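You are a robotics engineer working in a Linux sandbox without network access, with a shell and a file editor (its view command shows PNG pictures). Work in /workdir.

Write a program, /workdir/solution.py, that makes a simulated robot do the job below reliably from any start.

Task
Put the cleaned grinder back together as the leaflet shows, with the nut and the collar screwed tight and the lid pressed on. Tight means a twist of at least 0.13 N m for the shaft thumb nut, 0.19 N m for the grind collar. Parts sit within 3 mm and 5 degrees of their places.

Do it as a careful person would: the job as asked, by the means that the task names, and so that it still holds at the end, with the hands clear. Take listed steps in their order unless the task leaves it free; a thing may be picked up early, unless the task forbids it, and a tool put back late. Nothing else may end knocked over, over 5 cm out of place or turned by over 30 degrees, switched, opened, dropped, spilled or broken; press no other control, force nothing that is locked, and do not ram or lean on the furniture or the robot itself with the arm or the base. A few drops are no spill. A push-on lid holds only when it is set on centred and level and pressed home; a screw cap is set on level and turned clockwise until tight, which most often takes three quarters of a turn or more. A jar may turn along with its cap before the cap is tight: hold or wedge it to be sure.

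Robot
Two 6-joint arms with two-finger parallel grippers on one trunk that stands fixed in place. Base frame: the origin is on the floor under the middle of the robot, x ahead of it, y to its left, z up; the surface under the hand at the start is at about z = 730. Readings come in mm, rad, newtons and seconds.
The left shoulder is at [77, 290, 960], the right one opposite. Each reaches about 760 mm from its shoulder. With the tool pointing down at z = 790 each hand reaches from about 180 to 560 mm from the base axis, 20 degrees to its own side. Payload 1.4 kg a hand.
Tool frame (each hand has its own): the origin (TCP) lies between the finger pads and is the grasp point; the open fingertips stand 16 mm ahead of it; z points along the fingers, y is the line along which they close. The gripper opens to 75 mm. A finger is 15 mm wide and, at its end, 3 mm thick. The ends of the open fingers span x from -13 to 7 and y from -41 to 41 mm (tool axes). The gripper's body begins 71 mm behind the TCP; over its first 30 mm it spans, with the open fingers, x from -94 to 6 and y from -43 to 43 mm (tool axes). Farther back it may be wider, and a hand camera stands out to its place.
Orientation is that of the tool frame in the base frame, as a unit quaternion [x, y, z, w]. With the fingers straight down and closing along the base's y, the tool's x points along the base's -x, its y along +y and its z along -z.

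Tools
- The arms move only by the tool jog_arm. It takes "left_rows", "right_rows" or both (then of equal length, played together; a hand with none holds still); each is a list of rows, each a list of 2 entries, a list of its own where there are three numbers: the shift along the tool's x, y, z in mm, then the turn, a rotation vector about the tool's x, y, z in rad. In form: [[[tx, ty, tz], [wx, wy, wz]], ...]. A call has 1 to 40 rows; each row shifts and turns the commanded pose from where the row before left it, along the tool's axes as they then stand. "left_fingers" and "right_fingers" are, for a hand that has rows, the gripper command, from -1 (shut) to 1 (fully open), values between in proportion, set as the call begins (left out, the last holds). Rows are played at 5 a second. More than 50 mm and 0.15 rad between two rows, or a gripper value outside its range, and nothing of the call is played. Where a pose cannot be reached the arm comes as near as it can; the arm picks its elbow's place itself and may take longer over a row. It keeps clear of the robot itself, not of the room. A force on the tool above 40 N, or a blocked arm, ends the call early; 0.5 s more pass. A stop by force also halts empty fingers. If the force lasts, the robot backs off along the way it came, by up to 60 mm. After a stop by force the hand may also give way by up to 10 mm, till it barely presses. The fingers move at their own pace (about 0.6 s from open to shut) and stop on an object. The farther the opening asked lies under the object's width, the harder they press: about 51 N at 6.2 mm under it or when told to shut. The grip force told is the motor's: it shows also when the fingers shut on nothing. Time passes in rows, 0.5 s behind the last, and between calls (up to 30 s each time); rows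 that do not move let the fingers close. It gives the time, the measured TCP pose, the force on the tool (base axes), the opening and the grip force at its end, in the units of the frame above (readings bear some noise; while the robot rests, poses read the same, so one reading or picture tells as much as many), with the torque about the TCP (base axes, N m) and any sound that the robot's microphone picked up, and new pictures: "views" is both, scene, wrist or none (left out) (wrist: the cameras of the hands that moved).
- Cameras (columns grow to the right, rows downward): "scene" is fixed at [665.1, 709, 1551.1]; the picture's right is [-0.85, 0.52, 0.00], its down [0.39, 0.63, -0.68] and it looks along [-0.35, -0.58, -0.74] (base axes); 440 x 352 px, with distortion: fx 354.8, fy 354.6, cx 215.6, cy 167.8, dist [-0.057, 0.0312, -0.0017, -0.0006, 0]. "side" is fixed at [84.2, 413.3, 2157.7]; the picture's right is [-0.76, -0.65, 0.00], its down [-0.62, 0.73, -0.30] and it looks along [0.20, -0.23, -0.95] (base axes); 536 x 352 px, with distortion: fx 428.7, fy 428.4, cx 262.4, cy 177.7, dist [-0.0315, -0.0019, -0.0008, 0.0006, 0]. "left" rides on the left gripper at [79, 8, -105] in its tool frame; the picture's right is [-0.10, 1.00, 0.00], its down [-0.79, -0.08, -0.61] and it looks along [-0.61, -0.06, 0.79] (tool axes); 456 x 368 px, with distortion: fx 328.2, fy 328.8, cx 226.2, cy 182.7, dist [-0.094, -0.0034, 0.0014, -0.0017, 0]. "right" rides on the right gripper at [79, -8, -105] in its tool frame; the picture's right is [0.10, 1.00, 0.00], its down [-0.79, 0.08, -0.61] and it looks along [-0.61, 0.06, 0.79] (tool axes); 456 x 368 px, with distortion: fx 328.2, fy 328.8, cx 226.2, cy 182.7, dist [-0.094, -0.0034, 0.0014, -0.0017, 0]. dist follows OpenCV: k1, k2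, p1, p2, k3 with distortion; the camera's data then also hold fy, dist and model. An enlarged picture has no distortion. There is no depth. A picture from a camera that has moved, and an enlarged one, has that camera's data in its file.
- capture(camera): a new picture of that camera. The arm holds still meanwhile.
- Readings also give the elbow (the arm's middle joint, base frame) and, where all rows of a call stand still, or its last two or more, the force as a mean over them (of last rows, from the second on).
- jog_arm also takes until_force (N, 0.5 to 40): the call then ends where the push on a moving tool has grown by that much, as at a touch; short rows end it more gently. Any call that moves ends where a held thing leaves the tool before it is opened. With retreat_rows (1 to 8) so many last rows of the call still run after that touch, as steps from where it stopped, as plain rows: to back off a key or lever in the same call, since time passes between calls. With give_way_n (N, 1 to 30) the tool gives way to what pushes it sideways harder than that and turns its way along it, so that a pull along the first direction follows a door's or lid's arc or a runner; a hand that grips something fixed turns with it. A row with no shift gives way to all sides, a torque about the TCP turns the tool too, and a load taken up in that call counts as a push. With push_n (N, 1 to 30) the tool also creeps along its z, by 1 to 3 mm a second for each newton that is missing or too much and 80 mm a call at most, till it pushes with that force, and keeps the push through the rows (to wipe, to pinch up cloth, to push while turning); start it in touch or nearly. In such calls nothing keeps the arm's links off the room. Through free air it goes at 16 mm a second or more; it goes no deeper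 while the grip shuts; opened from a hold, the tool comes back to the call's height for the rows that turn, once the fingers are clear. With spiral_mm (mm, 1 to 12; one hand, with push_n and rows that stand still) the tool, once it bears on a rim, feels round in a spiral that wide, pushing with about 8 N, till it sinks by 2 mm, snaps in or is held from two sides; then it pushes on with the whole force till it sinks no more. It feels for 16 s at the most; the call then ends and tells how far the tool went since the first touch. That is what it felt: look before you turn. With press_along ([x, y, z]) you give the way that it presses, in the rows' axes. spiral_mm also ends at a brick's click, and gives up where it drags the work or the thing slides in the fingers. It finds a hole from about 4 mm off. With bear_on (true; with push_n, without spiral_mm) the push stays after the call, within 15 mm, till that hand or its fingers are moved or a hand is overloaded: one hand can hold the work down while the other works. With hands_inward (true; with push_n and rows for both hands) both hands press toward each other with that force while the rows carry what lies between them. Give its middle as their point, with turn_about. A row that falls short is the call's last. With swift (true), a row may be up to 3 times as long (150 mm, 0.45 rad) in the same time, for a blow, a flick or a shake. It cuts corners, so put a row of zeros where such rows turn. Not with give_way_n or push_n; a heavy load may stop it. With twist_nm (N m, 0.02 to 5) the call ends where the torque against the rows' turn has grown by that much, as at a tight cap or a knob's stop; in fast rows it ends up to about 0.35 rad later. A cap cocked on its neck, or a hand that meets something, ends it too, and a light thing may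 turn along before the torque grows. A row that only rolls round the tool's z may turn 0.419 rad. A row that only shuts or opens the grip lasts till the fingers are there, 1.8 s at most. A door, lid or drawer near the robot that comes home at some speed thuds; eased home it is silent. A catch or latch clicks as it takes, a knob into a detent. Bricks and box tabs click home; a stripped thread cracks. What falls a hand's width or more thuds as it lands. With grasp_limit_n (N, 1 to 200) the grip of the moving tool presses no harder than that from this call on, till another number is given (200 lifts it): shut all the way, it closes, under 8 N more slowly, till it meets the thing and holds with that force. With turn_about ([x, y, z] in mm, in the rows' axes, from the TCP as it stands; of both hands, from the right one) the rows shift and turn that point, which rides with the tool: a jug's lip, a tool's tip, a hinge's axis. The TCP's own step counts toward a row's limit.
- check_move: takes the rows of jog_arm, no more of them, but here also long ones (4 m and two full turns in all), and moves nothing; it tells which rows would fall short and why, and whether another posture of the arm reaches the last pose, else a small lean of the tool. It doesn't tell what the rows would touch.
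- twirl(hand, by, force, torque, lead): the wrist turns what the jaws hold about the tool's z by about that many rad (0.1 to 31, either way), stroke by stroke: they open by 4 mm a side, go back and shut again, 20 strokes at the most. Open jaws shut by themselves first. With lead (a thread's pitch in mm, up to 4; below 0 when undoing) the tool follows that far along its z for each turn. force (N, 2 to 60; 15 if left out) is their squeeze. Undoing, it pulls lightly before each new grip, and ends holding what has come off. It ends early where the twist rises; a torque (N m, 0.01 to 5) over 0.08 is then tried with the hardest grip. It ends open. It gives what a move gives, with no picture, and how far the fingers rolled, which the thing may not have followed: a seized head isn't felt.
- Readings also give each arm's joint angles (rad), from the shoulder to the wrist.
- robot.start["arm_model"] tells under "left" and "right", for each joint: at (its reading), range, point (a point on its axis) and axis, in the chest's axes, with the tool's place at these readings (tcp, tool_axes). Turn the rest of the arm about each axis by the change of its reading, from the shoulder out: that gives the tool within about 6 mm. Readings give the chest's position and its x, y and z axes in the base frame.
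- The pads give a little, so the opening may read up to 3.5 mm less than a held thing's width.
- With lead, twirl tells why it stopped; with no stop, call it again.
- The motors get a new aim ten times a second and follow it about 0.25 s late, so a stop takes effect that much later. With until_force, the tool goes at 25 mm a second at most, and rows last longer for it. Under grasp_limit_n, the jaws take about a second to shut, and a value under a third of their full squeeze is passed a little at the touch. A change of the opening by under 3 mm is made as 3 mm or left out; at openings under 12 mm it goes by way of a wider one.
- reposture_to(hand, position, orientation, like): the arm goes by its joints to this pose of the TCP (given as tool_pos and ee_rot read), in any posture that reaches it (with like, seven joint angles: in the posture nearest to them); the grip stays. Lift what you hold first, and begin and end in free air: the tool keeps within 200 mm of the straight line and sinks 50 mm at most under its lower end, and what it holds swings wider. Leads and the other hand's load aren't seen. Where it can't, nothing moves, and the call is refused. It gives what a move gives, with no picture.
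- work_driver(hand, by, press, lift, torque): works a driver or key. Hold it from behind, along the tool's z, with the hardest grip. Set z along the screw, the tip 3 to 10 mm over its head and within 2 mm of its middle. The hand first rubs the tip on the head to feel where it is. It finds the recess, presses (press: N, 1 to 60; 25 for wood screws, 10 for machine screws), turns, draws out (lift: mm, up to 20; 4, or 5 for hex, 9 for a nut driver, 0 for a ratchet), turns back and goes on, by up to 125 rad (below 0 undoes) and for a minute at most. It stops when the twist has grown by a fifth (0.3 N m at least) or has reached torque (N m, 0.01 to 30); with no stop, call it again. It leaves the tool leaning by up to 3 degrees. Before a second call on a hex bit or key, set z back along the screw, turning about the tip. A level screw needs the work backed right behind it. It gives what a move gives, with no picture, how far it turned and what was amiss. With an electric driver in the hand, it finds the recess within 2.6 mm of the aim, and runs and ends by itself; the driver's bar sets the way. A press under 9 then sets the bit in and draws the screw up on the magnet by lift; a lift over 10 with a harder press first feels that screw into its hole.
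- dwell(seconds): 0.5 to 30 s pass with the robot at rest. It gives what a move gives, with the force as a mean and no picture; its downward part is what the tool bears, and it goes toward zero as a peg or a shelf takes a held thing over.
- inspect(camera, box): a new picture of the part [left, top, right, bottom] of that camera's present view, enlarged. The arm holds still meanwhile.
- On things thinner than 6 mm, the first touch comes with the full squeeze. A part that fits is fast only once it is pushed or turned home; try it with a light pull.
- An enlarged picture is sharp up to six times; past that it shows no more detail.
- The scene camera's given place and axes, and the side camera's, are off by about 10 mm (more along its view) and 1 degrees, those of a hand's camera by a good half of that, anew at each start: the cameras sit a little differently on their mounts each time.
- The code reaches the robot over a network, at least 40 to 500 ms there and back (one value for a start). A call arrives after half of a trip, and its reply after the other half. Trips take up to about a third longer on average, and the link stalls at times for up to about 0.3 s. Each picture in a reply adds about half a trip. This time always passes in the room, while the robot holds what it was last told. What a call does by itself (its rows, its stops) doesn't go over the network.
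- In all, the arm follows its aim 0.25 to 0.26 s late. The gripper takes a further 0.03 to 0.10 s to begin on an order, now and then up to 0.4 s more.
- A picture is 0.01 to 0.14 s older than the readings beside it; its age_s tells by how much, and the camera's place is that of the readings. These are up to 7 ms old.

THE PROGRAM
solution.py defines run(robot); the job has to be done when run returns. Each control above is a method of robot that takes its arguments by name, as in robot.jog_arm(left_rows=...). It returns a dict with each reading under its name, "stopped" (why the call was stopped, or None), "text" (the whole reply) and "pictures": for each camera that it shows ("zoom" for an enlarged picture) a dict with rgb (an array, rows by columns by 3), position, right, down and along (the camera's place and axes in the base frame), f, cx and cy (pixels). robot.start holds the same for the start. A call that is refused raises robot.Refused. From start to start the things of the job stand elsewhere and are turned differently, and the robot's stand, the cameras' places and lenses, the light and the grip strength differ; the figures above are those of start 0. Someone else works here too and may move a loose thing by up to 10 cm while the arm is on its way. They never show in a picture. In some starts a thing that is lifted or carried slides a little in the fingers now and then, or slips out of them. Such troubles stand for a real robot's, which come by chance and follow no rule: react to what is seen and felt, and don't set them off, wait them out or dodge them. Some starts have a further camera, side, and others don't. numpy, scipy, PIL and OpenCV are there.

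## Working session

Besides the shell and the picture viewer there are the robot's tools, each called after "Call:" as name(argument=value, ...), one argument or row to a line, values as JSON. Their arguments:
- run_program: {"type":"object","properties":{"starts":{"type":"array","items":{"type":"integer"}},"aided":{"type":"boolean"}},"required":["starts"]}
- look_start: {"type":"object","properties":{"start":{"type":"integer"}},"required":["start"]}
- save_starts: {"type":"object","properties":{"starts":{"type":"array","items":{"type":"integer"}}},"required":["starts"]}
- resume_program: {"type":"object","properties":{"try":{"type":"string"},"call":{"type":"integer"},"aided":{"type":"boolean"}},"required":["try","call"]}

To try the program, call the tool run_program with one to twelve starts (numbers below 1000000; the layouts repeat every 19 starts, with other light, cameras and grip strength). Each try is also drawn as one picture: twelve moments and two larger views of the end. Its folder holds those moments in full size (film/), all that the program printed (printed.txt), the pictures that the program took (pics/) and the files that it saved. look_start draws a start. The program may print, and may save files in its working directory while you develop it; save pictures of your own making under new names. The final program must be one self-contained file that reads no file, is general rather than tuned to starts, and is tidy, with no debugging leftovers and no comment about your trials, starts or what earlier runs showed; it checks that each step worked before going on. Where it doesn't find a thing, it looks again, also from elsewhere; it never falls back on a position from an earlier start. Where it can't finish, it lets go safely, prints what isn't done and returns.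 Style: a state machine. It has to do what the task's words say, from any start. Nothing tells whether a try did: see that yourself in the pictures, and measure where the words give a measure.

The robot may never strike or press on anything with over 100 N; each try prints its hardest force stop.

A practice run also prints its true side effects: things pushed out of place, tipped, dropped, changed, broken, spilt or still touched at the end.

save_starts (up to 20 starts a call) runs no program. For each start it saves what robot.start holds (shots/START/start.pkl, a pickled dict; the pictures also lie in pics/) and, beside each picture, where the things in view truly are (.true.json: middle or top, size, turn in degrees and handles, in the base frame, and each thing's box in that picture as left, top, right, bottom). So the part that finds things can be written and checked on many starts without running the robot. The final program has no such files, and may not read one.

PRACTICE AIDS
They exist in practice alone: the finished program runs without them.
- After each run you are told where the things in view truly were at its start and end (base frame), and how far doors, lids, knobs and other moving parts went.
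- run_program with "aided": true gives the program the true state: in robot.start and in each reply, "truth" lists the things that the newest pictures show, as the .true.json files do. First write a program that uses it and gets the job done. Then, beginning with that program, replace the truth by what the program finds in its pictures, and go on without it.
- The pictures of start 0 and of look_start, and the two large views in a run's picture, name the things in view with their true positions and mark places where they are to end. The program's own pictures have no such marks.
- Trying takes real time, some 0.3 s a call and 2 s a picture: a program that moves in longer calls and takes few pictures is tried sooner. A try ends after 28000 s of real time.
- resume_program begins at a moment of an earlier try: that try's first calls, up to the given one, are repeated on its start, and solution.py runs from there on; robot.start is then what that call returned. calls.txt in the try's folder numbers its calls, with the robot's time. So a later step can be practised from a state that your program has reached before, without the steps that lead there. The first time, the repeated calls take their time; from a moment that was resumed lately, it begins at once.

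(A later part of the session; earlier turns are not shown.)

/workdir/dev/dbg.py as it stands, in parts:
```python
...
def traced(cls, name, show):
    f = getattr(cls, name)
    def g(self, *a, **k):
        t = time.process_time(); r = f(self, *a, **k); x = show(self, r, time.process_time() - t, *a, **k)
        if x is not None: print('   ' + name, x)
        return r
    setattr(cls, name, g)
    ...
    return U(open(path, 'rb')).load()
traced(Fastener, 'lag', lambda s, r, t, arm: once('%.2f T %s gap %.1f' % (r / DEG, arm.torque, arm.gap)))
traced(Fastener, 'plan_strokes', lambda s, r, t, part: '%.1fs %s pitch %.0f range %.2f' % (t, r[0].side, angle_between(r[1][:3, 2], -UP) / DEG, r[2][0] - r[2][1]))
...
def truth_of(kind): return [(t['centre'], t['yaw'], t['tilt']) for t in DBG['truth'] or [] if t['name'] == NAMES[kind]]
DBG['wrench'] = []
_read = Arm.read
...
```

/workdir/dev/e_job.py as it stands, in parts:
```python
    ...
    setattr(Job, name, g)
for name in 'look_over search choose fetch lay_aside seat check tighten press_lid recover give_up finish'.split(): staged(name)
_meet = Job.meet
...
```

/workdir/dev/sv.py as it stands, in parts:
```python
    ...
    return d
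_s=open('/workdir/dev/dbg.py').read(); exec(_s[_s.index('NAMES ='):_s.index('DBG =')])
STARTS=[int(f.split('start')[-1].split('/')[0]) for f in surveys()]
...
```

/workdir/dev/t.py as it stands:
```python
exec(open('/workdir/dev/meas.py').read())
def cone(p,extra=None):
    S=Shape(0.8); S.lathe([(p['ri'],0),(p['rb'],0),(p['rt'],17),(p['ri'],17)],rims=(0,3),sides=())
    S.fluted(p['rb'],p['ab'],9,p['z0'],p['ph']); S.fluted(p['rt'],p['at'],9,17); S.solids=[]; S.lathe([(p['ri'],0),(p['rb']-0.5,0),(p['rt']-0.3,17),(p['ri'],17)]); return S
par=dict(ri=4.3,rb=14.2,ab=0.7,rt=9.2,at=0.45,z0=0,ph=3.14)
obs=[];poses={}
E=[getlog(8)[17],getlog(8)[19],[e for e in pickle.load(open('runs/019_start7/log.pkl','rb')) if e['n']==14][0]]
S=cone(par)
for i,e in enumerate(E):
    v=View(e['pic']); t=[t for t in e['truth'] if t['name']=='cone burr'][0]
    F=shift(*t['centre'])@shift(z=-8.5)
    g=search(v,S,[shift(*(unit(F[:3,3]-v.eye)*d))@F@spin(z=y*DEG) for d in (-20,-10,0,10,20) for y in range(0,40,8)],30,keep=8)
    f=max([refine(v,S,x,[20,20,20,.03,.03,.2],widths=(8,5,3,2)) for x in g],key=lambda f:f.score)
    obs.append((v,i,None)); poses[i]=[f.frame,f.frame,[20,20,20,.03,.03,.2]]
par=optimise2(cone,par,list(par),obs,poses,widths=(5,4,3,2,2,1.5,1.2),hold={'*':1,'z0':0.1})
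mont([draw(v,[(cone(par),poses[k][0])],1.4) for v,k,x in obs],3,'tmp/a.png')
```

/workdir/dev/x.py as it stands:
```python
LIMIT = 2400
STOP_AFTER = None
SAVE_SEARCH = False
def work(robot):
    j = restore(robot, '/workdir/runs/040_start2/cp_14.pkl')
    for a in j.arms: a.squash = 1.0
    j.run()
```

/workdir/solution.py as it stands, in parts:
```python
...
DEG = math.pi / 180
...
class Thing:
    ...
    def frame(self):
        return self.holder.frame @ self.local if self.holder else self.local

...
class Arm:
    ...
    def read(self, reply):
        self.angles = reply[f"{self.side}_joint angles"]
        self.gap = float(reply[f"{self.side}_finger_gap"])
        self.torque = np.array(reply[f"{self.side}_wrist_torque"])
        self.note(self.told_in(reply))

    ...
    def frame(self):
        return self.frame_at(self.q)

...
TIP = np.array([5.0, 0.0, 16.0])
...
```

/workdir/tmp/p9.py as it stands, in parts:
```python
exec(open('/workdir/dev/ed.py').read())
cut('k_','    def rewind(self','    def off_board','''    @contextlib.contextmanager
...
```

```bash
cd /workdir && cat src/i_plan.py
```

```text
# ---------------------------------------------------------------- how parts are held, and where they go

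def across(width, *heights, cost=0.0, nose=0.0):
    """Grips across a round part: cost, the frame between the pads, width, and how far ahead on the pads it lies."""
    return [(cost + 0.5 * k, shift(z=height), width, nose) for k, height in enumerate(heights)]


def by_wall(radius, width, *heights, cost=0.0):
    return [(cost + 0.5 * k, shift(y=side * radius, z=height), width, 0) for k, height in enumerate(heights) for side in (1, -1)]


CHUTE_GRIPS = ([(0.5 * k, shift(-14, 0, z) @ spin(z=turn), 21.5, 0) for k, z in enumerate((33, 36)) for turn in (0, math.pi)] +
               [(1.0, shift(-22, 0, 32.85) @ spin(x=turn), 13.7, 0) for turn in (TURN / 4, -TURN / 4)] +
               [(1.0, shift(z=z) @ spin(z=k * TURN / 24), 22, 0) for z in (6, 14, 32) for k in range(24)])
CHUTE_UPS = [(0.39, 0, 0.92), (1, 0, 0), (0, 1, 0), (0, -1, 0), (0, 0, -1)]


@dataclass
class Recipe:
    """Where a part belongs, in the grinder body's frame, and how it gets there.

    It is guided over the last `guide` millimetres and may be let go `drop` above the place where it comes to rest,
    which is `rest` over its seat if it has a thread.  It fits in so many `turns`, and may lie tilted by `lies` degrees.
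    Left to itself in its seat, it shifts and turns by `droop`.
    """

    seat: tuple
    guide: float
    grips: list
    drop: float = 1.0
    rest: float = 0.0
    force: float = 200
    turns: int = 24
    lies: tuple = (90, 180)
    pitch: float = 15 * DEG
    room: float = 0.7
    droop: tuple = (0, 0, 0, 0, 0, 0)

    @property
    def width(self):
        return self.grips[0][2]


# In the leaflet's order.
RECIPES = {
    "cup": Recipe((89.9, 0, 24), 3, across(53, 48, 52) + by_wall(24.4, 4.2, 53, cost=1) + across(53, 29, 8, cost=2), force=25),
    "chute": Recipe((85.6, 0, 89.7), 14, CHUTE_GRIPS, turns=1, droop=(-1.2, 0, -2, 0, 4 * DEG, 0)),
    "sweeper": Recipe((0, 0, 130), 44, across(17.2, 9.6, 10.4, 11.2) + across(39.6, 1.2, cost=3), 15, lies=(180,)),
    "cone": Recipe((0, 0, 142), 32, across(30, 6, 8, 10, 3), 10, lies=(106, 180)),
    "spacer": Recipe((0, 0, 159), 15, across(16, 2.5, 4, 5), 6, lies=(90,)),
    "nut": Recipe((0, 0, 163), 11, across(18, 6, 8), rest=7.2, lies=(90,)),
    "spring": Recipe((35, 0, 130), 9.2, across(9, 13.5, nose=3) + across(9, 13.5, cost=0.5) + across(9, 10, 7, cost=2),
                     5.6, force=20, lies=(90,), pitch=35 * DEG, room=1.2),
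    "carrier": Recipe((0, 0, 136.1), 13.9, across(58, 20, 21.5) + across(58, 12, 4, cost=2), 4, turns=3),
    "ring": Recipe((0, 0, 143.1), 17.1, across(47, 17.5, 19) + across(47, 11, 4, cost=2), 7),
    "collar": Recipe((0, 0, 142.2), 7.8, across(57, 36, 40) + by_wall(41.6, 4.8, 5, cost=2), rest=4.4),
    "guard": Recipe((0, 0, 168.4), 18.8, across(12.4, 22, 26) + across(43, 5, cost=2), 8, lies=(129, 90)),
    "hopper": Recipe((0, 0, 179.2), 8, across(57, 26, 30) + across(57, 14, cost=2) + across(44, 3.5, cost=2)),
    "bellows": Recipe((0, 0, 209.2), 6, by_wall(24.3, 7.4, 33.5) + by_wall(22.8, 4.4, 2, cost=2), force=20),
    "lid": Recipe((0, 0, 242.2), 5, across(57, 11.5, 13) + across(43, 2.5, cost=2), rest=1.4),
}


def ups_of(kind):
    """Which of its own directions may point up when a part lies on a level top; the most upright first."""
    return CHUTE_UPS if kind == "chute" else [(math.sin(a * DEG), 0, math.cos(a * DEG)) for a in (0, *RECIPES[kind].lies)]


def sole(shape):
    """A shape's edge points, lowered so that they reach down as far as it does."""
    return shape.points - UP * (shape.points[:, 2].min() - shape.low[2])


def lowered(shape, frame, level):
    """The pose, raised or lowered, in which a shape touches a level."""
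    return shift(z=level - apply(frame, sole(shape))[:, 2].min()) @ frame


def resting(shape, up):
    """The pose of a shape that lies over the origin with this side up."""
    return lowered(shape, pose(swing(up, UP)) @ shift(*-(shape.low + shape.high) / 2), 0)


def lowest(frames, balls):
    """For each pose, how far down these balls reach."""
    return (frames[..., 2, :3] @ balls[:, :3].T + frames[..., 2, 3:] - balls[:, 3]).min(axis=-1)


def way_out(frame):
    """The direction nearest to straight up in which open fingers leave what is between them."""
    return unit(UP - frame[2, 1] * frame[:3, 1])


class Holds:
    """All the ways to hold a kind of part.  Those that differ only by a turn that is all the same are one family."""

    SLACK = 0.05

    def __init__(self, kind):
        self.shape, recipe = SHAPES[kind], RECIPES[kind]
        yaws, pitches = range(1 if kind == "chute" else 24), np.arange(-180, 180, 5) * DEG
        rows = [(cost, spin(z=k * TURN / 24), grip, width, spin(y=math.pi - pitch) @ shift(*-PAD) @ shift(x=-nose),
                 (k - k % (24 // recipe.turns)) * len(pitches))
                for cost, grip, width, nose in recipe.grips for k in yaws for pitch in pitches]
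        self.costs, turns, grips, self.widths, hands, back = map(np.array, zip(*rows))
        self.grips, self.unturned, self.locals = turns @ grips, grips @ hands, turns @ grips @ hands
        self.families = np.arange(len(rows)) - back

    @functools.lru_cache(None)
    def closes(self, i):
        """Whether the pads are the first of the hand to meet the part."""
        balls = moved(self.locals[i], hand_balls(round(self.widths[i] + 1)))
        return (self.shape.distance(balls[:, :3], 40) - balls[:, 3]).min() > -1.3

    @functools.lru_cache(None)
    def usable(self, up):
        """The families of holds that leave the hand room over the board when the part lies with this side up."""
        goals = resting(self.shape, up) @ self.unturned
        return {i for i in set(self.families.tolist()) if goals[i, 2, 2] < -0.34 and abs(goals[i, 2, 1]) < 0.55
                and lowest(goals[i], hand_balls(round(self.widths[i] + 8))) > 0.5 and self.closes(i)}


class Pinches:
    """Rough holds on a part as it lies, with the pads anywhere on it; laid out like Holds."""

    SLACK = 0.01

    def __init__(self, part):
        shape, back, steps, rows = part.shape, inverse(part.frame), np.arange(-36, 37), []
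        points = RANDOM.uniform(shape.low, shape.high, (2000, 3))
        points = points[shape.distance(points) < 1]
        for point, yaw in itertools.product(apply(part.frame, points[:40]), np.arange(0, TURN, 10 * DEG)):
            line = apply(back @ hand_down(point, yaw), np.outer(steps, (0, 1, 0)))
            within = np.nonzero(shape.distance(line) < 3)[0][[0, -1]]
            grip, width = pose(back[:3, :3], line[within].mean(axis=0)) @ spin(z=yaw), within[1] - within[0]
            rows += [((width + norm(grip[:3, 3] - points.mean(axis=0))) / 12, grip, width,
                      grip @ spin(y=math.pi - pitch * DEG) @ shift(*-PAD)) for pitch in (-30, -15, 0, 15, 30, 37, 43, 48)]
        self.costs, self.grips, self.widths, self.locals = map(np.array, zip(*rows))
        self.families = np.arange(len(rows))


holds_of = functools.lru_cache(None)(Holds)


@dataclass
class Grasp:
    """A way to take a part: the frame between the pads and the hand's pose, both in the part's frame."""

    arm: Arm
    grip: np.ndarray
    local: np.ndarray
    width: float
    opening: float
    cost: float


class Planner(Bench):
    """Choosing grasps with what comes after them in mind.

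    A destination is a function of an arm, its pose in the part's frame and the part's width there.
    It gives the cost of getting the part there and how to do so, or None.
    """

    HOVER = 45.0
    DETOUR = 15.0

    def seats(self, part):
        """The poses, in the body's frame, in which a part is in its place."""
        recipe = RECIPES[part.kind]
        places = [recipe.seat]
        if part.kind == "spring":
            places = [apply(spin(z=slot), recipe.seat) for slot in SLOTS]
            others = [thing.local[:3, 3] for thing in self.things if thing.holder is self.body and thing is not part]
            places = [place for place in places if all(norm(place - other) > 10 for other in others)]
        first = SLOTS[0] if part.kind == "carrier" else 0
        return np.array([shift(*place) @ spin(z=first + k * TURN / recipe.turns)
                         for place in places for k in range(recipe.turns)])

    def to_seat(self, part, strict=True):
        """The destination of a part in its place: it gives cost, seat and height of letting go."""
        recipe, seats, body = RECIPES[part.kind], self.seats(part), self.body.frame
        rooms = {arm: self.room(arm, [part], alone=True) for arm in self.arms}
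        drops = recipe.rest + np.linspace(0, recipe.drop, 4)
        rises = np.array([shift(z=height) for height in np.r_[drops, drops[-1] + 4, drops[-1] + 9, recipe.guide + 4]])
        top = shift(z=recipe.guide + 5 + Arm.RUN_UP)

        def destination(arm, local, width):
            costs = arm.strain(body @ seats @ top @ local, recipe.pitch, 0.07 if strict else 0.025)
            order = np.argsort(costs)[:np.isfinite(costs).sum()]
            if not len(order):
                return None
            spaces = rooms[arm].spaces(body @ seats[order, None] @ rises @ local, hand_balls(round(width + 5)), 4)
            spaces = np.minimum.accumulate(spaces.reshape(len(order), -1)[:, ::-1], axis=1)[:, :-5:-1]
            totals = (costs[order, None] + 0.15 * (4 - spaces) + 1.5 * np.maximum(0, recipe.room + 1 - spaces)
                      + 0.05 * (drops - drops[0]))
            totals[spaces < recipe.room - (0 if strict else 1.5)] = np.inf
            for i in np.argsort(totals.min(axis=1)):
                k, seat = totals[i].argmin(), seats[order[i]]
                if totals[i, k] < np.inf and min(rooms[arm].at(body @ seat @ rise @ local, width + 5, cap=4, slack=0.02)
                                                 for rise in (rises[k], top)) > min(spaces[i, k], 3) - 0.1:
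                    return totals[i, k], seat, drops[k]
            return None

        return destination

    def spots(self, part):
        """Places all over the board, and the cost of each for laying a part there."""
        places = apply(self.board.frame, np.mgrid[-115:116:23, -375:376:25, :1].reshape(3, -1).T)
        free = [thing.shape.distance(apply(inverse(thing.frame), places + 6 * UP), 150)
                for thing in self.things if thing not in (part, self.board)]
        free = np.min(free + [cdist(places, apply(self.board.frame, [POST, *PEGS])).min(axis=1)], axis=0)
        free -= (part.shape.high - part.shape.low).max() / 2
        costs = np.maximum(0, 70 - free) / 30 + np.linalg.norm(places[:, :2] - (400, 0), axis=1) / 400
        return places, np.where(free > 15, costs, np.inf)

    def free_spots(self, part):
        """Some free places on the board that lie well apart, each with its cost."""
        (places, costs), spots = self.spots(part), []
        while len(spots) < 10 and costs.min() < np.inf:
            spots.append((costs.min(), places[costs.argmin()]))
            costs[np.linalg.norm(places - spots[-1][1], axis=1) < 85] = np.inf
        return spots

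    def stages(self, part):
        """For each side that may be up: the cost of the detours that are still to come, and of the holds that lead on."""
        holds, ups, stages = holds_of(part.kind), ups_of(part.kind), {}
        ups = ups + [(-x, y, z) for x, y, z in ups if part.kind != "chute" and x > 0.1]
        onward = self.families(part, self.to_seat(part))
        for detours in range(len(ups)):
            for up in ups:
                if up not in stages and any(onward(arm, i) < np.inf for i in holds.usable(up) for arm in self.arms):
                    stages[up] = detours * self.DETOUR, onward
            onward = functools.partial(lambda good, _, i: 0 if i in good else np.inf, set().union(*map(holds.usable, stages)))
        return {up: stages.get(up, (len(ups) * self.DETOUR, onward)) for up in ups}

    def to_board(self, part):
        """The destination of a part that is set down for a better grasp: it gives cost and pose."""
        stages, is_round = self.stages(part), part.kind != "chute"
        rows = [(cost + 0.7 * (1 - up[2]) + stages[up][0], shift(*place) @ spin(z=k * TURN / 24) @ resting(part.shape, up),
                 stages[up][1], k * (up[2] > 0.99))
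                for cost, place in self.free_spots(part) for up in stages for k in range(24)]
        if not rows:
            return lambda *_: None
        costs, frames, onwards, back = map(np.array, zip(*rows))
        rooms = {arm: self.room(arm, [part], alone=True) for arm in self.arms}

        @functools.lru_cache(None)
        def further(i):
            grasp = self.plan_grasp(part, frames[i], self.arms, onwards[i])
            return grasp.cost if grasp else self.DETOUR + 3

        def destination(arm, local, width):
            roll = spin(z=is_round * (TURN / 4 - heading(local[:3, 1])))
            goals, best = frames @ roll @ local, None
            totals = costs + arm.strain(goals, RECIPES[part.kind].pitch)
            totals[lowest(goals, hand_balls(round(width + 8))) < BOARD + 0.3] = np.inf
            for i in np.argsort(totals)[:np.isfinite(totals).sum()]:
                if best and totals[i] + 2 > best[0]:
                    break
                total = totals[i] + further(i - back[i])
                if (not best or total < best[0]) and min(rooms[arm].at(shift(z=z) @ goals[i], width + 8) for z in (6, 45)) > 5:
                    best = total, frames[i] @ roll
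            return best

        return destination

    def plan_tug(self, arm):
        """How far a hand is to draw what it holds, straight and just over the board, to a freer place."""
        (places, costs), room = self.spots(arm.load), self.room(arm)
        offsets = (places - arm.load.middle) * (1, 1, 0)
        lengths = np.linalg.norm(offsets, axis=1)
        costs = np.where((lengths > 45) & (lengths < 220), costs + lengths / 100, np.inf)
        for offset in offsets[np.argsort(costs)[:np.isfinite(costs).sum()]]:
            frames = [shift(*(share * offset)) @ arm.frame for share in np.linspace(1, 0.1, 12)]
            if all(room.at(frame, arm.gap, arm.load_balls(), 3, 0) > 2 for frame in frames):
                return offset
        raise Setback(f"no room to draw the {arm.load.kind} away")

    def families(self, part, destination):
        """A function that tells, and remembers, the cost of a destination for an arm and a family of holds."""
        holds = holds_of(part.kind)

        @functools.lru_cache(None)
        def onward(arm, i):
            way = holds.closes(i) and destination(arm, holds.locals[i], holds.widths[i])
            return way[0] if way else np.inf

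        return onward

    def permitted(self, room, goal):
        """Near its stand the robot itself is asked whether the hand may come down to a pose."""
        path = room.arm.line(goal, way_out(goal), (self.HOVER, 20, -2))
        return min(map(room.from_robot, path)) > 22 or "robot's body" not in room.arm.objection(path)

    def plan_grasp(self, part, frame, arms, onward, holds=None):
        """The best way for one of these arms to take a part that has this pose; None if there is none."""
        holds, best = holds or holds_of(part.kind), None
        rooms = [self.room(arm, [part], [(part.shape, frame)], True) for arm in arms]
        costs = holds.costs + [arm.strain(frame @ holds.locals, RECIPES[part.kind].pitch, holds.SLACK) for arm in arms]
        for k, i in zip(*np.unravel_index(np.argsort(costs, None)[:np.isfinite(costs).sum()], costs.shape)):
            if best and costs[k, i] > best.cost - 0.7:
                break
            cost = costs[k, i] + onward(arms[k], holds.families[i])
            if cost >= (best.cost if best else np.inf):
                continue
            goal = frame @ holds.locals[i]
            way = [shift(*(height * way_out(goal))) @ goal for height in (0, 8, 18, 30, self.HOVER + 5)]
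            for extra, spare in ((0, 14), (0.5, 8)):
                opening = min(75, holds.widths[i] + spare)
                space = rooms[k].spaces(way, hand_balls(round(opening)), 4).min()
                total = cost + extra + 0.25 * (4 - space)
                if (space > 0.5 and (not best or total < best.cost)
                        and min(rooms[k].at(end, opening, slack=0.6 * holds.SLACK) for end in way[::4]) > 0.5
                        and self.permitted(rooms[k], goal)):
                    best = Grasp(arms[k], holds.grips[i], holds.locals[i], holds.widths[i], opening, total)
                if space > 1.5 or space < -6:
                    break
        return best
```

```bash
cd /workdir && cat src/i_skills.py src/j_fasten.py
```

```text
# ---------------------------------------------------------------- taking, seating and setting down parts

class Lost(Setback):
    """A thing is not where it was."""

    def __init__(self, thing):
        super().__init__(f"the {thing.kind} is not where it was")
        self.thing = thing


def level_axes(shape, frame):
    """The room's axes at the middle of a shape, in the shape's own frame."""
    return pose(frame[:3, :3].T, (shape.low + shape.high) / 2)


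def depth_in(part, hand, way):
    """How far a part stands out over the pads of a hand with this pose, in a direction."""
    return (apply(part.frame, part.shape.points) @ way).max() - apply(hand, PAD) @ way


class Fitter(Planner):
    """The hands' skills."""

    MARKS = ("collar", "hopper", "bellows")

    def look_for(self, arm, part):
        """Look at a part that a hand is about to take.  Tells whether it was found; None if the camera cannot see it."""
        return self.sight(arm, [part])[0] if self.in_sight(arm, part) else None

    def close_on(self, part, grasp, plan):
        """Shut the fingers on a part, with the grasp planned anew as it is seen better.  Returns that grasp."""
        seen = False
        for look in range(3):
            arm, goal = grasp.arm, part.frame @ grasp.local
            hover = shift(*(self.HOVER * way_out(goal))) @ goal
            distance, angle = gap_between(arm.frame, hover)
            if look and distance < 12 and angle < 0.1:
                break
            self.travel(arm, hover, grasp.opening)
            found = self.look_for(arm, part)
            if found is False:
                raise Lost(part)
            seen, grasp = seen or found, plan([arm]) if look < 2 else grasp
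            if not grasp:
                raise Setback(f"the {part.kind} cannot be taken as planned")
        goal = part.frame @ grasp.local
        clear = min(depth_in(part, goal, way_out(goal)) + 11, self.HOVER)
        arm.settle(shift(*(clear * way_out(goal))) @ goal, (max(grasp.opening - 10, 0), grasp.opening), 1.6)
        if (grasp.width < 25 or not seen) and self.look_for(arm, part) is False and not seen:
            raise Lost(part)
        arm.settle(part.frame @ grasp.local, (grasp.opening, grasp.width + 5), 1.0 + 0.02 * grasp.width)
        arm.grip(0, RECIPES[part.kind].force)
        return grasp

    def take(self, part, grasp, onward):
        """Pick a part up from the table or from the grinder."""
        grasp = self.close_on(part, grasp, lambda arms: self.plan_grasp(part, part.frame, arms, onward))
        arm, way, rise = grasp.arm, way_out(part.frame @ grasp.local), 30
        if abs(arm.gap - grasp.width + 1) > min(4, 0.6 * grasp.width):
            raise Setback(f"the fingers missed the {part.kind}") if part.holder else Lost(part)
        if part.holder is self.body:
            way, rise = self.body.frame[:3, 2], RECIPES[part.kind].guide + 8
        self.hold(arm, part, grasp)
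        arm.slide(rise * way)

    def tug(self, part):
        """Pinch a part that offers no proper grasp, and draw it to a freer place.  It may turn on the way."""
        pinches = Pinches(part)

        def plan(arms):
            return self.plan_grasp(part, part.frame, arms, lambda *_: 0, pinches)

        grasp = plan(self.arms)
        if not grasp or self.close_on(part, grasp, plan).arm.gap < 2:
            raise Lost(part)
        arm, rise = grasp.arm, BOARD + 9 - apply(part.frame, sole(part.shape))[:, 2].min()
        arm.load, arm.width = part, arm.gap
        part.hand_over(arm, (2, 2, 1, 0.1, 0.1, 0.2), level_axes(part.shape, part.frame))
        arm.slide(rise * UP + 5 * unit((arm.chain.base - part.middle) * (1, 1, 0)), 4)
        arm.slide(self.plan_tug(arm))
        arm.slide(-8 * UP, 4)
        self.let_go(arm, None, UP, 35, grasp.opening)

    def hold(self, arm, part, grasp):
        """The fingers have shut on a part: it has come to their middle and lies along the pads."""
        arm.load, arm.width = part, arm.gap
        centre, line = grasp.grip[:3, 3], grasp.grip[:3, 2]
        unsure = angle_between(part.frame[:3, 2], UP) > 0.1 or grasp.width < 8
        part.hand_over(arm, (0.4, 0.4, 0.3, 0.03, 0.03, 0.06) * np.array(3 if unsure else 1), centre)
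        closing = np.r_[part.local[1, :3], 0, 0, 0]
        self.belief.rewrite(part.span, np.eye(len(self.belief.mean))[part.span], 9 * np.outer(closing, closing))
        lines = [line, grasp.grip[:3, 0]] if centre[0] and part.kind == "chute" else [line]
        jacobian = [closing[:3] @ adjoint(shift(*-centre))[:3], *(np.r_[0, 0, 0, np.cross(line, closing[:3])] for line in lines)]
        miss = np.r_[-apply(part.local, centre)[1], -np.dot(lines, closing[:3])]
        self.belief.constrain(jacobian @ part.jacobian_from(arm), miss, [0.2 + 0.6 * unsure] + [0.02] * len(lines))

    def see_held(self, arm, look):
        """Look at a held part; it is sought more widely if it has slid in the fingers."""
        part, local = arm.load, arm.load.local
        pads = inverse(local) @ shift(*PAD)
        for spread in ((2.5, 0.4, 2.5, 0.05, 0.2, 0.05), (4, 0.6, 4, 0.12, 0.35, 0.12), None):
            if look() is not False:
                return
            if spread:
                part.loosen(spread, pads)
        part.put(arm.frame @ local, (1, 0.5, 1, 0.03, 0.05, 0.03), arm, pads)
        raise Setback(f"the {part.kind} is not in the fingers as it was")

    def post_watcher(self, arm, part, descent):
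        """Bring the other hand's camera where it sees a held part come down, from the side.  Returns that arm, or None."""
        watcher, middle = self.other(arm), part.middle
        points = apply(part.frame, probes(part.shape)[::3, :3])
        covers = self.covers(part, ()) + [(hand_shape(round(arm.gap)), shift(*descent) @ arm.frame, 0.8)]

        def merit(eye):
            angle = angle_between(eye - middle, arm.camera.frame[:3, 3] - middle)
            shown = (self.showing(points, eye, part, [arm]) + 2 * (1 - hidden_by(covers, points + descent, eye).mean())) / 3
            return min(1, 1.25 * shown) ** 1.5 * min(1, math.sin(angle) / 0.75)

        local = apply(inverse(watcher.camera.frame), middle)
        if (150 < local[2] < 340 and angle_between(local, (0, -0.2, 1)) < 0.25 and merit(watcher.camera.frame[:3, 3]) > 0.7
                and self.room(watcher).from_robot(watcher.q) > 30):
            return watcher
        frame = self.viewpoint(watcher, middle, (250, 300, 350), merit, (25, 35, 12, 45), 45)
        return watcher if frame is not None and self.go(watcher, frame, 75) else None

    def compare(self, arm, part):
        """Look at a part and the grinder in one picture.  Returns the part's fit, False or None."""
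        marks = [thing for thing in self.things if thing.holder is self.body and thing is not part and thing.kind in self.MARKS]
        things = [self.body, *sorted(marks, key=lambda thing: thing.local[2, 3])[-2:], part]
        seat = RECIPES[part.kind].seat
        seat = apply(self.body.frame, seat if part.kind in ("cup", "chute") else (0, 0, seat[2] - 8 if marks else 135))
        around = seat + 42 * np.array([(1, 0, 0), (-1, 0, 0), (0, 1, 0), (0, -1, 0), (0, 0, -0.4)])
        points = np.vstack([apply(part.frame, part.shape.points), around])
        *known, found = self.sight(arm, things, points, 3)
        if False in known and not any(known):
            slant = angle_between(self.body.frame[:3, 2], UP)
            self.body.loosen((8, 8, 0.3 + 20 * slant, 0.002 + slant / 5, 0.002 + slant / 5, 0.15), (25, 0, 0))
            if not any(self.sight(arm, things[:-1])):
                raise Lost(self.body)
            found = self.sight(arm, things, points, 3)[-1]
        return found

    def offset(self, part, seat):
        """A part's place relative to a seat, and its tilt."""
        relative = inverse(self.body.frame @ seat) @ part.frame
        return relative[:3, 3], angle_between(relative[:3, 2], UP)

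    def insert(self, arm, part):
        """Bring a held part down into its place, or onto its thread.  Returns the seat."""
        recipe, clear = RECIPES[part.kind], RECIPES[part.kind].guide + 3
        way = self.body.frame[:3, 2]

        def goal():
            return self.body.frame @ seat @ inverse(part.local)

        for look in range(3):
            best = self.to_seat(part, False)(arm, inverse(part.local), arm.gap + 1)
            if not best:
                raise Setback(f"the {part.kind} cannot be seated as it is held")
            _, seat, drop = best
            hover = shift(*((clear + arm.RUN_UP) * way)) @ goal()
            distance, angle = gap_between(arm.frame, hover)
            if look and distance < 12 and angle < 0.1:
                break
            self.travel(arm, hover)
            self.see_held(arm, lambda: self.compare(arm, part))
        watcher = self.post_watcher(arm, part, -arm.RUN_UP * way)
        if watcher and recipe.width < 25:
            self.compare(watcher, part)

        def look():
            fits = [self.compare(camera, part) for camera in (arm, watcher) if camera]
            return any(fits) or (False if False in fits else None)

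        def height():
            return self.offset(part, seat)[0][2]

        def astray():
            return norm(self.offset(part, seat)[0][:2])

        for attempt in range(5):
            arm.line_up(goal, way, clear, 0.8, lambda: self.see_held(arm, look))
            for level in sorted({max(recipe.guide - 3.5, drop - 1), max(recipe.guide - 8, drop - 1), drop - 1})[::-1]:
                if height() > level:
                    arm.advance(shift(*(level * way)) @ goal(), 2 if level > recipe.guide - 9 else 4)
                for _ in range(2):
                    if height() > max(level + 1.2, drop + 0.8) and astray() < 5:
                        arm.wiggle(shift(*((height() - 1) * way)) @ goal(), 1.8 + 0.4 * attempt, -1.5 * way)
                if height() > level + 3 or astray() > 5:
                    break
            part.loosen((0.5, 0.5, 1, 0.04, 0.04, 0.03), apply(inverse(part.local), PAD))
            look()
            if height() < recipe.rest + recipe.drop + 1.5 and astray() < 2.8:
                return seat
            arm.slide(max(clear + 4 - height(), 5) * way, 5)
        raise Setback(f"the {part.kind} does not go in")

    def let_go(self, arm, holder, way, rise, opening=13):
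        """Open the fingers and leave; the part stays with a holder, or in the room."""
        part = arm.load
        arm.follow([arm.q])
        arm.grip(max(arm.gap + 6, opening))
        arm.load = None
        part.hand_over(holder, (1, 1, 1, 0.03, 0.03, 0.05))
        self.leave(arm, way, max(rise, depth_in(part, arm.frame, way) + 22))

    def set_down(self, part):
        """Lay a held part on a free place of the board; it is let go askew if the hand has no room otherwise."""
        arm, destination = part.holder, self.to_board(part)
        for look in range(3):
            before, choices = part.local, []
            for lean in np.array([0, 6, -6, 12, -12, 30, -30, 50, -50]) * DEG:
                local = inverse(before) @ shift(*PAD) @ spin(y=lean) @ shift(*-PAD)
                way = (not choices or min(choices)[0] > 4 + 100 * lean ** 2) and destination(arm, local, arm.gap + 1)
                if way:
                    choices.append((way[0] + 100 * lean ** 2, lean, way[1], way[1] @ local))
            if not choices:
                raise Setback(f"no place to set the {part.kind} down")
            frame, goal = min(choices)[2:]
            self.travel(arm, shift(z=8 + arm.RUN_UP) @ lowered(part.shape, goal @ before, BOARD) @ inverse(before))
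            with contextlib.suppress(Setback):
                self.see_held(arm, lambda: self.sight(arm, [part])[0])
            if gap_between(before, part.local)[1] < 0.1:
                break
        goal = lowered(part.shape, goal @ part.local, BOARD) @ inverse(part.local)
        arm.glide(shift(z=8) @ goal, UP, 0)
        arm.advance(shift(z=-1) @ goal)
        self.let_go(arm, None, UP, 35)
        frame = shift(*(part.middle - apply(frame, (part.shape.low + part.shape.high) / 2)) * (1, 1, 0)) @ frame
        loose = 0.005 if frame[2, 2] > 0.99 else 0.08
        part.put(frame, (4, 4, 0.3 + 20 * loose, loose, loose, 0.15), None, level_axes(part.shape, frame))

    def confirm(self, part, enough, afresh=False):
        """Look at a part on the grinder till enough cameras have found it.  Tells whether any has; None if none sees it."""
        fits = []
        for moving, arm in itertools.product((afresh, True), self.arms):
            if sum(map(bool, fits)) >= (1 if moving and not afresh else enough):
                break
            if self.face(arm, part) if moving else self.in_sight(arm, part):
                fits.append(self.compare(arm, part))
                if fits[-1] is False and fits.count(False) == 2 and not any(fits):
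                    part.loosen((3, 3, 8, 0.2, 0.2, 0.2), level_axes(part.shape, np.eye(4)))
        return any(fits) or (False if False in fits else None)

    def nearest_seat(self, part):
        local = inverse(self.body.frame) @ part.frame
        return min(self.seats(part), key=lambda seat: np.dot(gap_between(seat, local), (1, 20)))

    def misfit(self, part):
        """How far a part on the grinder is from its place, as a share of what is allowed."""
        recipe = RECIPES[part.kind]
        seat = self.nearest_seat(part) @ twist(recipe.droop)
        place, tilt = self.offset(part, seat)
        turn = gap_between(seat, part.local)[1] if recipe.turns < 24 else tilt
        leeway = 5 * DEG + 1.2 / (part.shape.high - part.shape.low).max()
        if part.kind == "spring":
            return max(norm(place[:2]) / 4.5, place[2] / 3, turn / (2 * leeway))
        return max(norm(place[:2]) / 2.8, -place[2] / 3, (place[2] - recipe.rest) / 2.5, turn / leeway)


# ---------------------------------------------------------------- screwing and pressing

@dataclass
class Thread:
    """A thread's lead and the grip that turns it.

    Near its end it is turned in pieces; it is tight once the wrist has lagged by so much more than usual so often.
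    """

    lead: float
    force: float
    piece: float
    lag: float
    times: int


THREADS = {"nut": Thread(1.25, 200, 0.45, 1.15 * DEG, 4), "collar": Thread(1.5, 35, 0.24, 2.2 * DEG, 2)}
TIP = np.array([5.0, 0.0, 16.0])


def longest_run(flags):
    """First and last index of the longest stretch of true flags; None if there is none."""
    runs = [list(group) for flag, group in itertools.groupby(range(len(flags)), flags.__getitem__) if flag]
    return max(((run[0], run[-1]) for run in runs), key=lambda ends: ends[1] - ends[0], default=None)


class Fastener(Fitter):
    """Turning and pressing along the shaft, with a hand that may have to lean to get there."""

    def on_shaft(self, part, local, angle, height):
        """The pose of a hand that holds a part so, at an angle and a height over its seat."""
        return self.body.frame @ shift(*RECIPES[part.kind].seat) @ shift(z=height) @ spin(z=angle) @ local

    def stroke_ends(self, arm, part, local, heights):
        """The angles from and to which a hand can turn a part clockwise; None if it cannot."""
        room, opening = self.room(arm, [part], alone=True), RECIPES[part.kind].width + 10
        radial = heading(-apply(inverse(self.body.frame), arm.chain.base)) - heading(local[:3, 1]) + TURN / 4
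        angles = radial + np.linspace(1.2, -1.2, 21)
        run = longest_run([all(room.at(self.on_shaft(part, local, angle, height), opening, cap=2, slack=0.07) > 1
                               for height in heights) for angle in angles])
        return run and (angles[run[0]], angles[run[1]])

    def turn(self, arm, part, local, angles, heights, **options):
        """Swing the hand about the shaft from one angle and height to another."""
        shares = np.linspace(0, 1, 2 + int(abs(angles[1] - angles[0]) / 0.135))
        path = [arm.joints_for(shift(*arm.bias) @ self.on_shaft(part, local, np.interp(share, (0, 1), angles),
                                                                np.interp(share, (0, 1), heights)))
                for share in np.r_[shares[1:-1], 1 - 0.3 * shares[1], 1]]
        if min(map(arm.chain.slack, path)) < 0:
            raise Setback(f"the {arm.side} arm cannot turn the {part.kind}")
        if min(map(self.room(arm).from_robot, path)) < 30:
            self.park(self.other(arm))
        arm.jog([arm.chain.forward(q) for q in path], **options)

    def lag(self, arm):
        """How far the hand trails a clockwise turn about the shaft."""
        return float(rotvec(arm.told @ inverse(arm.aim)) @ self.body.frame[:3, 2])

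    def plan_strokes(self, part):
        """The arm, its hold and the ends of its strokes for screwing a part on."""
        recipe, choices = RECIPES[part.kind], []
        for arm in self.arms:
            for pitch in range(5, 55, 5):
                local = recipe.grips[0][1] @ spin(y=math.pi - pitch * DEG) @ shift(*-PAD)
                ends = self.stroke_ends(arm, part, local, (0, recipe.rest, recipe.rest + 15 + Arm.RUN_UP))
                if ends and ends[0] - ends[1] > 0.5:
                    choices.append((ends[0] - ends[1] - pitch / 25, len(choices), arm, local, ends))
                    if ends[0] - ends[1] > 2:
                        break
        if not choices:
            raise Setback(f"no hand can turn the {part.kind}")
        return max(choices)[2:]

    def stroke(self, arm, part, local, ends, height, hard):
        """Grip a part, turn it clockwise and let go.  Returns the angle reached and the wrist's last lag.

        With a lag given as `hard` it goes in pieces, and ends at the first that is as hard.
        """
        recipe, thread = RECIPES[part.kind], THREADS[part.kind]
        sink = 4 if height > recipe.rest - 0.6 else 0
        arm.grip(0, thread.force)
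        if abs(arm.gap - recipe.width + 1) > 4:
            raise Setback(f"the fingers missed the {part.kind}")
        marks = np.linspace(*ends, 1 + math.ceil((ends[0] - ends[1]) / thread.piece) if hard else 2)
        heights = np.maximum(height - thread.lead * (ends[0] - marks) / TURN, 0) - sink
        for k in range(1, len(marks)):
            self.turn(arm, part, local, marks[k - 1:k + 1], heights[k - 1:k + 1], **({} if hard else {"twist_nm": 0.4}))
            lag = None if arm.adrift else self.lag(arm)
            if lag is None or hard and lag > hard:
                break
        arm.follow([arm.q])
        arm.grip(recipe.width + 10)
        return wrap(heading((inverse(self.body.frame) @ arm.frame @ inverse(local))[:3, 0]) - marks[k]) + marks[k], lag

    def screw(self, part):
        """Screw a part on, stroke by stroke, till the wrist is wound up against it time and again."""
        recipe, thread = RECIPES[part.kind], THREADS[part.kind]
        arm, local, ends = self.plan_strokes(part)
        seat, way, gaps = shift(*recipe.seat), self.body.frame[:3, 2], (recipe.width + 14, recipe.width + 5)

        def height():
            return max(self.offset(part, seat)[0][2], 0)

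        def start():
            return self.on_shaft(part, local, ends[0], height())

        self.travel(arm, shift(*(30 * way)) @ start(), recipe.width)
        arm.settle(shift(*(15 * way)) @ start(), gaps[::-1], 2.5)
        self.compare(arm, part)
        arm.settle(start(), gaps, 1.5)
        easy, turned, looked, tight, stopped = [0.7 * DEG], 0.0, 0.0, 0, False
        for _ in range(round((recipe.rest / thread.lead + 4) * TURN / (ends[0] - ends[1])) + 2 * thread.times):
            near = stopped or tight or height() < 0.9 + thread.lead * (ends[0] - ends[1]) / TURN
            hard = min(np.median(easy), 1.2 * DEG) + thread.lag if near else None
            reached, lag = self.stroke(arm, part, local, ends, height(), hard)
            stopped = lag is None
            if not stopped and not near:
                easy.append(lag)
            tight += not stopped and bool(near) and lag > hard
            if tight == thread.times:
                return self.leave(arm, way, 35)
            turned += ends[0] - reached
            lower = max(height() - thread.lead * (ends[0] - reached) / TURN, 0)
            part.put(self.body.frame @ seat @ shift(z=lower), (0.2, 0.2, 0.6, 0.01, 0.01, 1), self.body)
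            arm.regain()
            self.turn(arm, part, local, (reached, ends[0]), (lower, lower))
            if near or turned - looked > 0.9 * TURN:
                looked = turned
                self.body.loosen((0.5, 0.5, 0.05, 0.001, 0.001, 0.01))
                if self.compare(arm, part) is False:
                    raise Setback(f"the {part.kind} does not follow its thread")
            if norm(start()[:3, 3] - arm.frame[:3, 3]) > 3:
                arm.settle(start(), gaps, 2.2)
        raise Setback(f"the {part.kind} does not get tight")

    def press(self, part, force):
        """Press on the middle of a part's top with the shut fingertips, harder and harder till the force is felt."""
        way, choices = self.body.frame[:3, 2], []
        top = apply(part.local, (0, 0, part.shape.high[2]))
        for arm, pitch in itertools.product(self.arms, np.arange(5, 65, 5) * DEG):
            local = hand_down(top, heading(-apply(inverse(self.body.frame), arm.chain.base)), pitch) @ shift(*-TIP)
            room = self.room(arm, [part], alone=True)
            if all(room.at(shift(*(h * way)) @ self.body.frame @ local, 0, slack=0.1) > 3 for h in (-5, 10 + arm.RUN_UP)):
                choices.append((pitch, len(choices), arm, local))
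        if not choices:
            raise Setback(f"no hand can press the {part.kind}")
        _, _, arm, local = min(choices)
        self.travel(arm, shift(*((10 + arm.RUN_UP) * way)) @ self.body.frame @ local, 0)
        arm.line_up(lambda: self.body.frame @ local, way, 10, 1.5, lambda: self.compare(arm, part))
        arm.advance(shift(*(-3 * way)) @ self.body.frame @ local)
        touch, push = arm.chain.solve(arm.aim), np.zeros(3)
        for _ in range(8):
            missing = (force + 2) * way - arm.force
            push = push + missing * min(1, 14 / norm(missing))
            path = np.linspace(arm.chain.solve(arm.aim), touch + arm.lean(TIP, -push), 6)[[1, 2, 3, 4, 5, 5, 5]]
            arm.jog([arm.chain.forward(q) for q in path])
            pressed = arm.force @ way
            if arm.adrift or pressed > force or norm(push) > 2.2 * force:
                break
        if not arm.adrift:
            arm.follow(np.linspace(arm.chain.solve(arm.aim), touch, 10)[1:])
        self.leave(arm, way, 30)
        if pressed < force - 3:
            raise Setback(f"the {part.kind} was not pressed hard enough")
```

```bash
cd /workdir && cat src/l_job.py; cat dev/ol.py; cat /tmp/w/t.py
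```

```text
# ---------------------------------------------------------------- the state machine

class Job(Finder):
    """The state machine.  Each state is a method that does one step and returns the next state."""

    PATIENCE = 18
    LID_FORCE = 30.0

    def __init__(self, robot):
        super().__init__(robot)
        self.done, self.direct, self.misplaced, self.troubles = [], False, False, 0

    def run(self):
        state = self.decide
        while state:
            try:
                state = state()
            except Exception as setback:
                state = self.meet(setback, state)

    def meet(self, setback, state):
        """A step did not work out: note what follows from that."""
        print(f"Setback: {setback}.")
        self.troubles += 3 if state == self.search else 1
        if isinstance(setback, Lost):
            self.lose(setback.thing)
        if state == self.seat and self.body not in self.missing:
            self.direct = False
        if state == self.fetch:
            self.misplaced = False
        for arm in self.arms:
            if arm.errand is not None:
                arm.spoilt.append(arm.errand)
            arm.errand = None
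        return self.recover if self.troubles <= self.PATIENCE else self.give_up

    def decide(self):
        """Choose the next state from how things stand."""
        if self.troubles > self.PATIENCE:
            return self.give_up
        if not self.parts:
            return self.look_over
        if self.missing:
            return self.search
        if not self.part:
            return self.choose
        if self.part.holder in self.arms:
            return self.seat if self.direct else self.lay_aside
        return self.check if self.part.holder is self.body and not self.misplaced else self.fetch

    def look_over(self):
        self.survey()
        return self.decide

    def search(self):
        self.gather()
        return self.decide

    def choose(self):
        """Go on to the leaflet's next part."""
        left = [part for part in self.parts if part not in self.done]
        if not left:
            return self.finish
        self.part, self.troubles = min(left, key=lambda part: list(RECIPES).index(part.kind)), 0
        for arm in self.arms:
            arm.spoilt = []
        return self.decide

    def fetch(self):
        """Take the part: to its seat if a grasp leads there well, else to a better place on the board."""
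        part = self.part
        onward = self.families(part, self.to_seat(part))
        grasp, self.direct = self.plan_grasp(part, part.frame, self.arms, onward), True
        if not grasp or grasp.cost > 6:
            aside = self.families(part, self.to_board(part))
            detour = self.plan_grasp(part, part.frame, self.arms, aside)
            if detour and (not grasp or detour.cost + 1.5 < grasp.cost):
                grasp, onward, self.direct = detour, aside, False
        if not grasp and part.holder:
            raise Setback(f"no way to take the {part.kind}")
        if not grasp:
            return self.draw_out
        self.take(part, grasp, onward)
        self.misplaced = False
        return self.decide

    def draw_out(self):
        self.troubles, self.direct = self.troubles + 1, False
        self.tug(self.part)
        return self.decide

    def lay_aside(self):
        self.troubles += 1
        self.set_down(self.part)
        return self.decide

    def seat(self):
        part, arm, recipe = self.part, self.part.holder, RECIPES[self.part.kind]
        seat = self.insert(arm, part)
        height = self.offset(part, seat)[0][2] if recipe.rest else 0
        self.let_go(arm, self.body, self.body.frame[:3, 2], max(35, recipe.guide + 15))
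        self.expect(part, seat @ shift(z=height))
        return self.decide

    def expect(self, part, local):
        """A part should now lie on the grinder in about this pose."""
        recipe = RECIPES[part.kind]
        spread = (1, 1, 1.3 if part.kind == "spring" else 3, 0.04, 0.04, 1 if recipe.turns == 24 else 0.05)
        part.put(self.body.frame @ local @ twist(recipe.droop), spread, self.body)

    def check(self):
        """See whether the part sits in its place; a doubt gets a second opinion from other sides."""
        part = self.part
        found = self.confirm(part, 2)
        if found and self.misfit(part) > 1:
            part.loosen((1.5, 1.5, 3, 0.06, 0.06, 0.1), level_axes(part.shape, np.eye(4)))
            found = self.confirm(part, 2, True)
        if found is False:
            raise Lost(part)
        if self.misfit(part) > 1:
            self.misplaced = True
            raise Setback(f"the {part.kind} is not in its place")
        return self.tighten if part.kind in THREADS else self.press_lid if part.kind == "lid" else self.tick

    def tighten(self):
        self.screw(self.part)
        return self.verify

    def press_lid(self):
        self.press(self.part, self.LID_FORCE)
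        return self.verify

    def verify(self):
        """A part that was screwed or pressed on has to be all the way down."""
        part = self.part
        part.loosen((0.5, 0.5, 1.5, 0.02, 0.02, 0.1), level_axes(part.shape, np.eye(4)))
        if self.confirm(part, 2) is False or self.misfit(part) > 1 or self.offset(part, self.nearest_seat(part))[0][2] > 2.5:
            raise Setback(f"the {part.kind} is not all the way down")
        return self.tick

    def tick(self):
        print(f"The {self.part.kind} is in its place.")
        self.done.append(self.part)
        self.part = None
        return self.decide

    def recover(self):
        """See what the hands still hold, and bring them out into free air."""
        for arm in self.arms:
            arm.jog([arm.aim] * 3)
            if arm.load and arm.gap < 0.5 * arm.width:
                self.note_fall(arm)
            if self.room(arm, alone=True).clearance(arm.q, arm.gap, arm.load_balls()) < 8:
                if not arm.load:
                    arm.grip(max(arm.gap + 6, 13))
                on_body = self.part and norm((self.body.frame[:3, 3] - arm.frame[:3, 3])[:2]) < 100
                self.leave(arm, self.body.frame[:3, 2] if on_body else way_out(arm.frame), 45)
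        return self.decide

    def note_fall(self, arm):
        """A part has left the fingers: over its seat it may have fallen in."""
        part, arm.load = arm.load, None
        part.hand_over(None, [1] * 6)
        seat = self.nearest_seat(part)
        if norm(self.offset(part, seat)[0][:2]) < 8:
            self.expect(part, seat @ shift(z=RECIPES[part.kind].rest))
        else:
            self.lose(part)

    def give_up(self):
        """Lay down what is held, get clear, and tell what is left."""
        for arm in self.arms:
                if arm.load:
                    self.set_down(arm.load)
        left = [part.kind for part in self.parts if part not in self.done] or ["everything"]
        print("Not done: " + ", ".join(sorted(left, key=[*RECIPES, "everything"].index)) + ".")
        return self.finish

    def finish(self):
        for arm in self.arms * 2:
                self.park(arm)
        return None


def run(robot):
    Job(robot).run()
exec(open('/workdir/dev/load.py').read())
class Fake:
    class Refused(Exception): pass
    def check_move(s,**k): return {}
def restore(path):
    class U(pickle.Unpickler):
        def persistent_load(s, p): return Fake() if p == 'robot' else SHAPES['trunk'] if p == 'trunk!' else hand_shape(0) if p == 'hand!' else globals()[p]
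    return U(open('/workdir/runs/'+path, 'rb')).load()
def place_arm(arm,F,gap=None):
    arm.adrift=True; arm.note(arm.chain.forward(arm.joints_for(F))); arm.aim=arm.told
    if gap is not None: arm.gap=gap
def why(b,arm,q,load=True):
    F=arm.frame_at(q); balls=arm.balls(q,arm.gap,F); n=len(balls)
    if arm.load: balls=np.vstack([balls,moved(F,arm.load_balls())])
    out=[]
    for t in b.things:
        if t is arm.load: continue
        d=t.shape.distance(apply(inverse(t.frame),balls[:,:3]),70)-balls[:,3]
        if d.min()<14: out.append('%s %.1f %s'%(t.kind,d.min(),'load' if d.argmin()>=n else 'link%d'%d.argmin() if d.argmin()<12 else 'hand'))
    return out,'robot %.0f alone %.0f slack %.2f'%(b.room(arm).from_robot(q),b.room(arm,alone=True).from_robot(q),arm.chain.slack(q))
exec(open('/workdir/solution.py').read())
import glob
d=pickle.load(open(sorted(glob.glob('/workdir/runs/*start3/survey.pkl'))[-1],'rb'))
class Fake:
    class Refused(Exception): pass
    def __init__(s,start): s.start=start
    def check_move(s,**k): return {}
b=Job(Spy(Fake(d['start']))); views=[]
for e in d['views']:
    arm=b.arms[e['side']=='right']; arm.read(e['reply']); T=e['told']
    v=View(dict(rgb=cv2.imdecode(e['png'],1),f=e['f'],cx=e['cx'],cy=e['cy'],position=T[:3,3],right=T[:3,0],down=T[:3,1],along=T[:3,2])); v.arm=arm
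    arm.note(T@inverse(arm.camera.anchor)); v.frame=arm.camera.frame; views.append(b.overlook(arm,v))
it=iter(views); b.view_from=lambda *a: next(it); b.park=lambda a: None
b.survey(); del b.view_from, b.park
dump(b,'s.pkl'); b=restore(b.robot,'s.pkl')
b.peer=lambda p,v: print('peer',p)
try: b.gather()
except Setback as e: print(e)
```

```bash
cd /workdir && export OMP_NUM_THREADS=1 OPENBLAS_NUM_THREADS=1 && cat dev/load.py dev/ed.py && python3 - <<'E'
exec(open('/workdir/dev/ed.py').read())
import re
p='/workdir/dev/dbg.py'; s=open(p).read()
s=s.replace("'%.2f T %s gap %.1f' % (r / DEG, arm.torque, arm.gap)","'%.2f F %s gap %.1f' % (r / DEG, arm.force, arm.gap)")
i=s.index("DBG['wrench'] = []")
s=s[:i]+'''traced(Arm, 'lean', lambda s, r, t, point, force: 'ask %s F %s z %.1f' % (force, s.force, s.frame[2, 3]) if point is TIP else None)
traced(Fastener, 'press', lambda s, r, t, *a: 'done')
traced(Planner, 'plan_tug', lambda s, r, t, *a: '%s %.1fs' % (r, t))
traced(Planner, 'stages', lambda s, r, t, *a: '%s %.1fs' % ({tuple(np.round(k, 1).tolist()): v[0] for k, v in r.items()}, t))
traced(Fitter, 'set_down', lambda s, r, t, part: 'at %s up %s %.1fs' % (part.middle, part.frame[2, :3], t))
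'''
open(p,'w').write(s)
p='/workdir/dev/e_job.py'; s=open(p).read()
s=s.replace("fetch lay_aside seat check tighten press_lid recover","fetch draw_out lay_aside seat check tighten press_lid verify recover")
open(p,'w').write(s)
open('/workdir/dev/x.py','w').write("\nLIMIT = 4500\nSTOP_AFTER = None\nSAVE_SEARCH = False\n")
E
dev/build.sh && python3 -m pyflakes solution.py; dev/build.sh dbg e_common e_job x; cd /tmp/w && time python3 t.py | tail -5; tail -5 dbg.txt
```

```text
import glob,pickle,sys,time
for f in sorted(glob.glob('/workdir/src/*.py')): exec(compile(open(f).read(),f,'exec'))
np.set_printoptions(precision=2,suppress=True,linewidth=200)
def getlog(n): return pickle.load(open(sorted(glob.glob('/workdir/runs/%s*'%n))[0]+'/log.pkl','rb'))
import os; os.chdir('/workdir')
def sub(f, a, b, n=1):
    f = f if '/' in f else [os.path.join('src', x) for x in sorted(os.listdir('src')) if x.startswith(f)][0]
    s=open(f).read(); assert a in s, (f, a[:80]); open(f,'w').write(s.replace(a,b) if n==0 else s.replace(a,b,n))
def cut(f, a, b, new):
    f = f if '/' in f else [os.path.join('src', x) for x in sorted(os.listdir('src')) if x.startswith(f)][0]
    s=open(f).read(); i=s.index(a); j=s.index(b,i) if b else len(s); open(f,'w').write(s[:i]+new+s[j:])
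2885 solution.py
3067 solution.py
   locate spring 0.64 shown 5.8 at [450. 340. 747.] 0.8s
   locate spring 0.62 shown 5.6 at [500. 285. 747.] 0.9s
peer [ 410. -105.  759.]
   locate bellows 0.45 shown 5.4 at [ 410. -105.  759.] 3.3s
   locate chute 0.58 shown 5.4 at [260. 260. 755.] 18.2s
python3.13: No module named pyflakes

real	1m16.282s
user	1m13.996s
sys	0m0.615s
```

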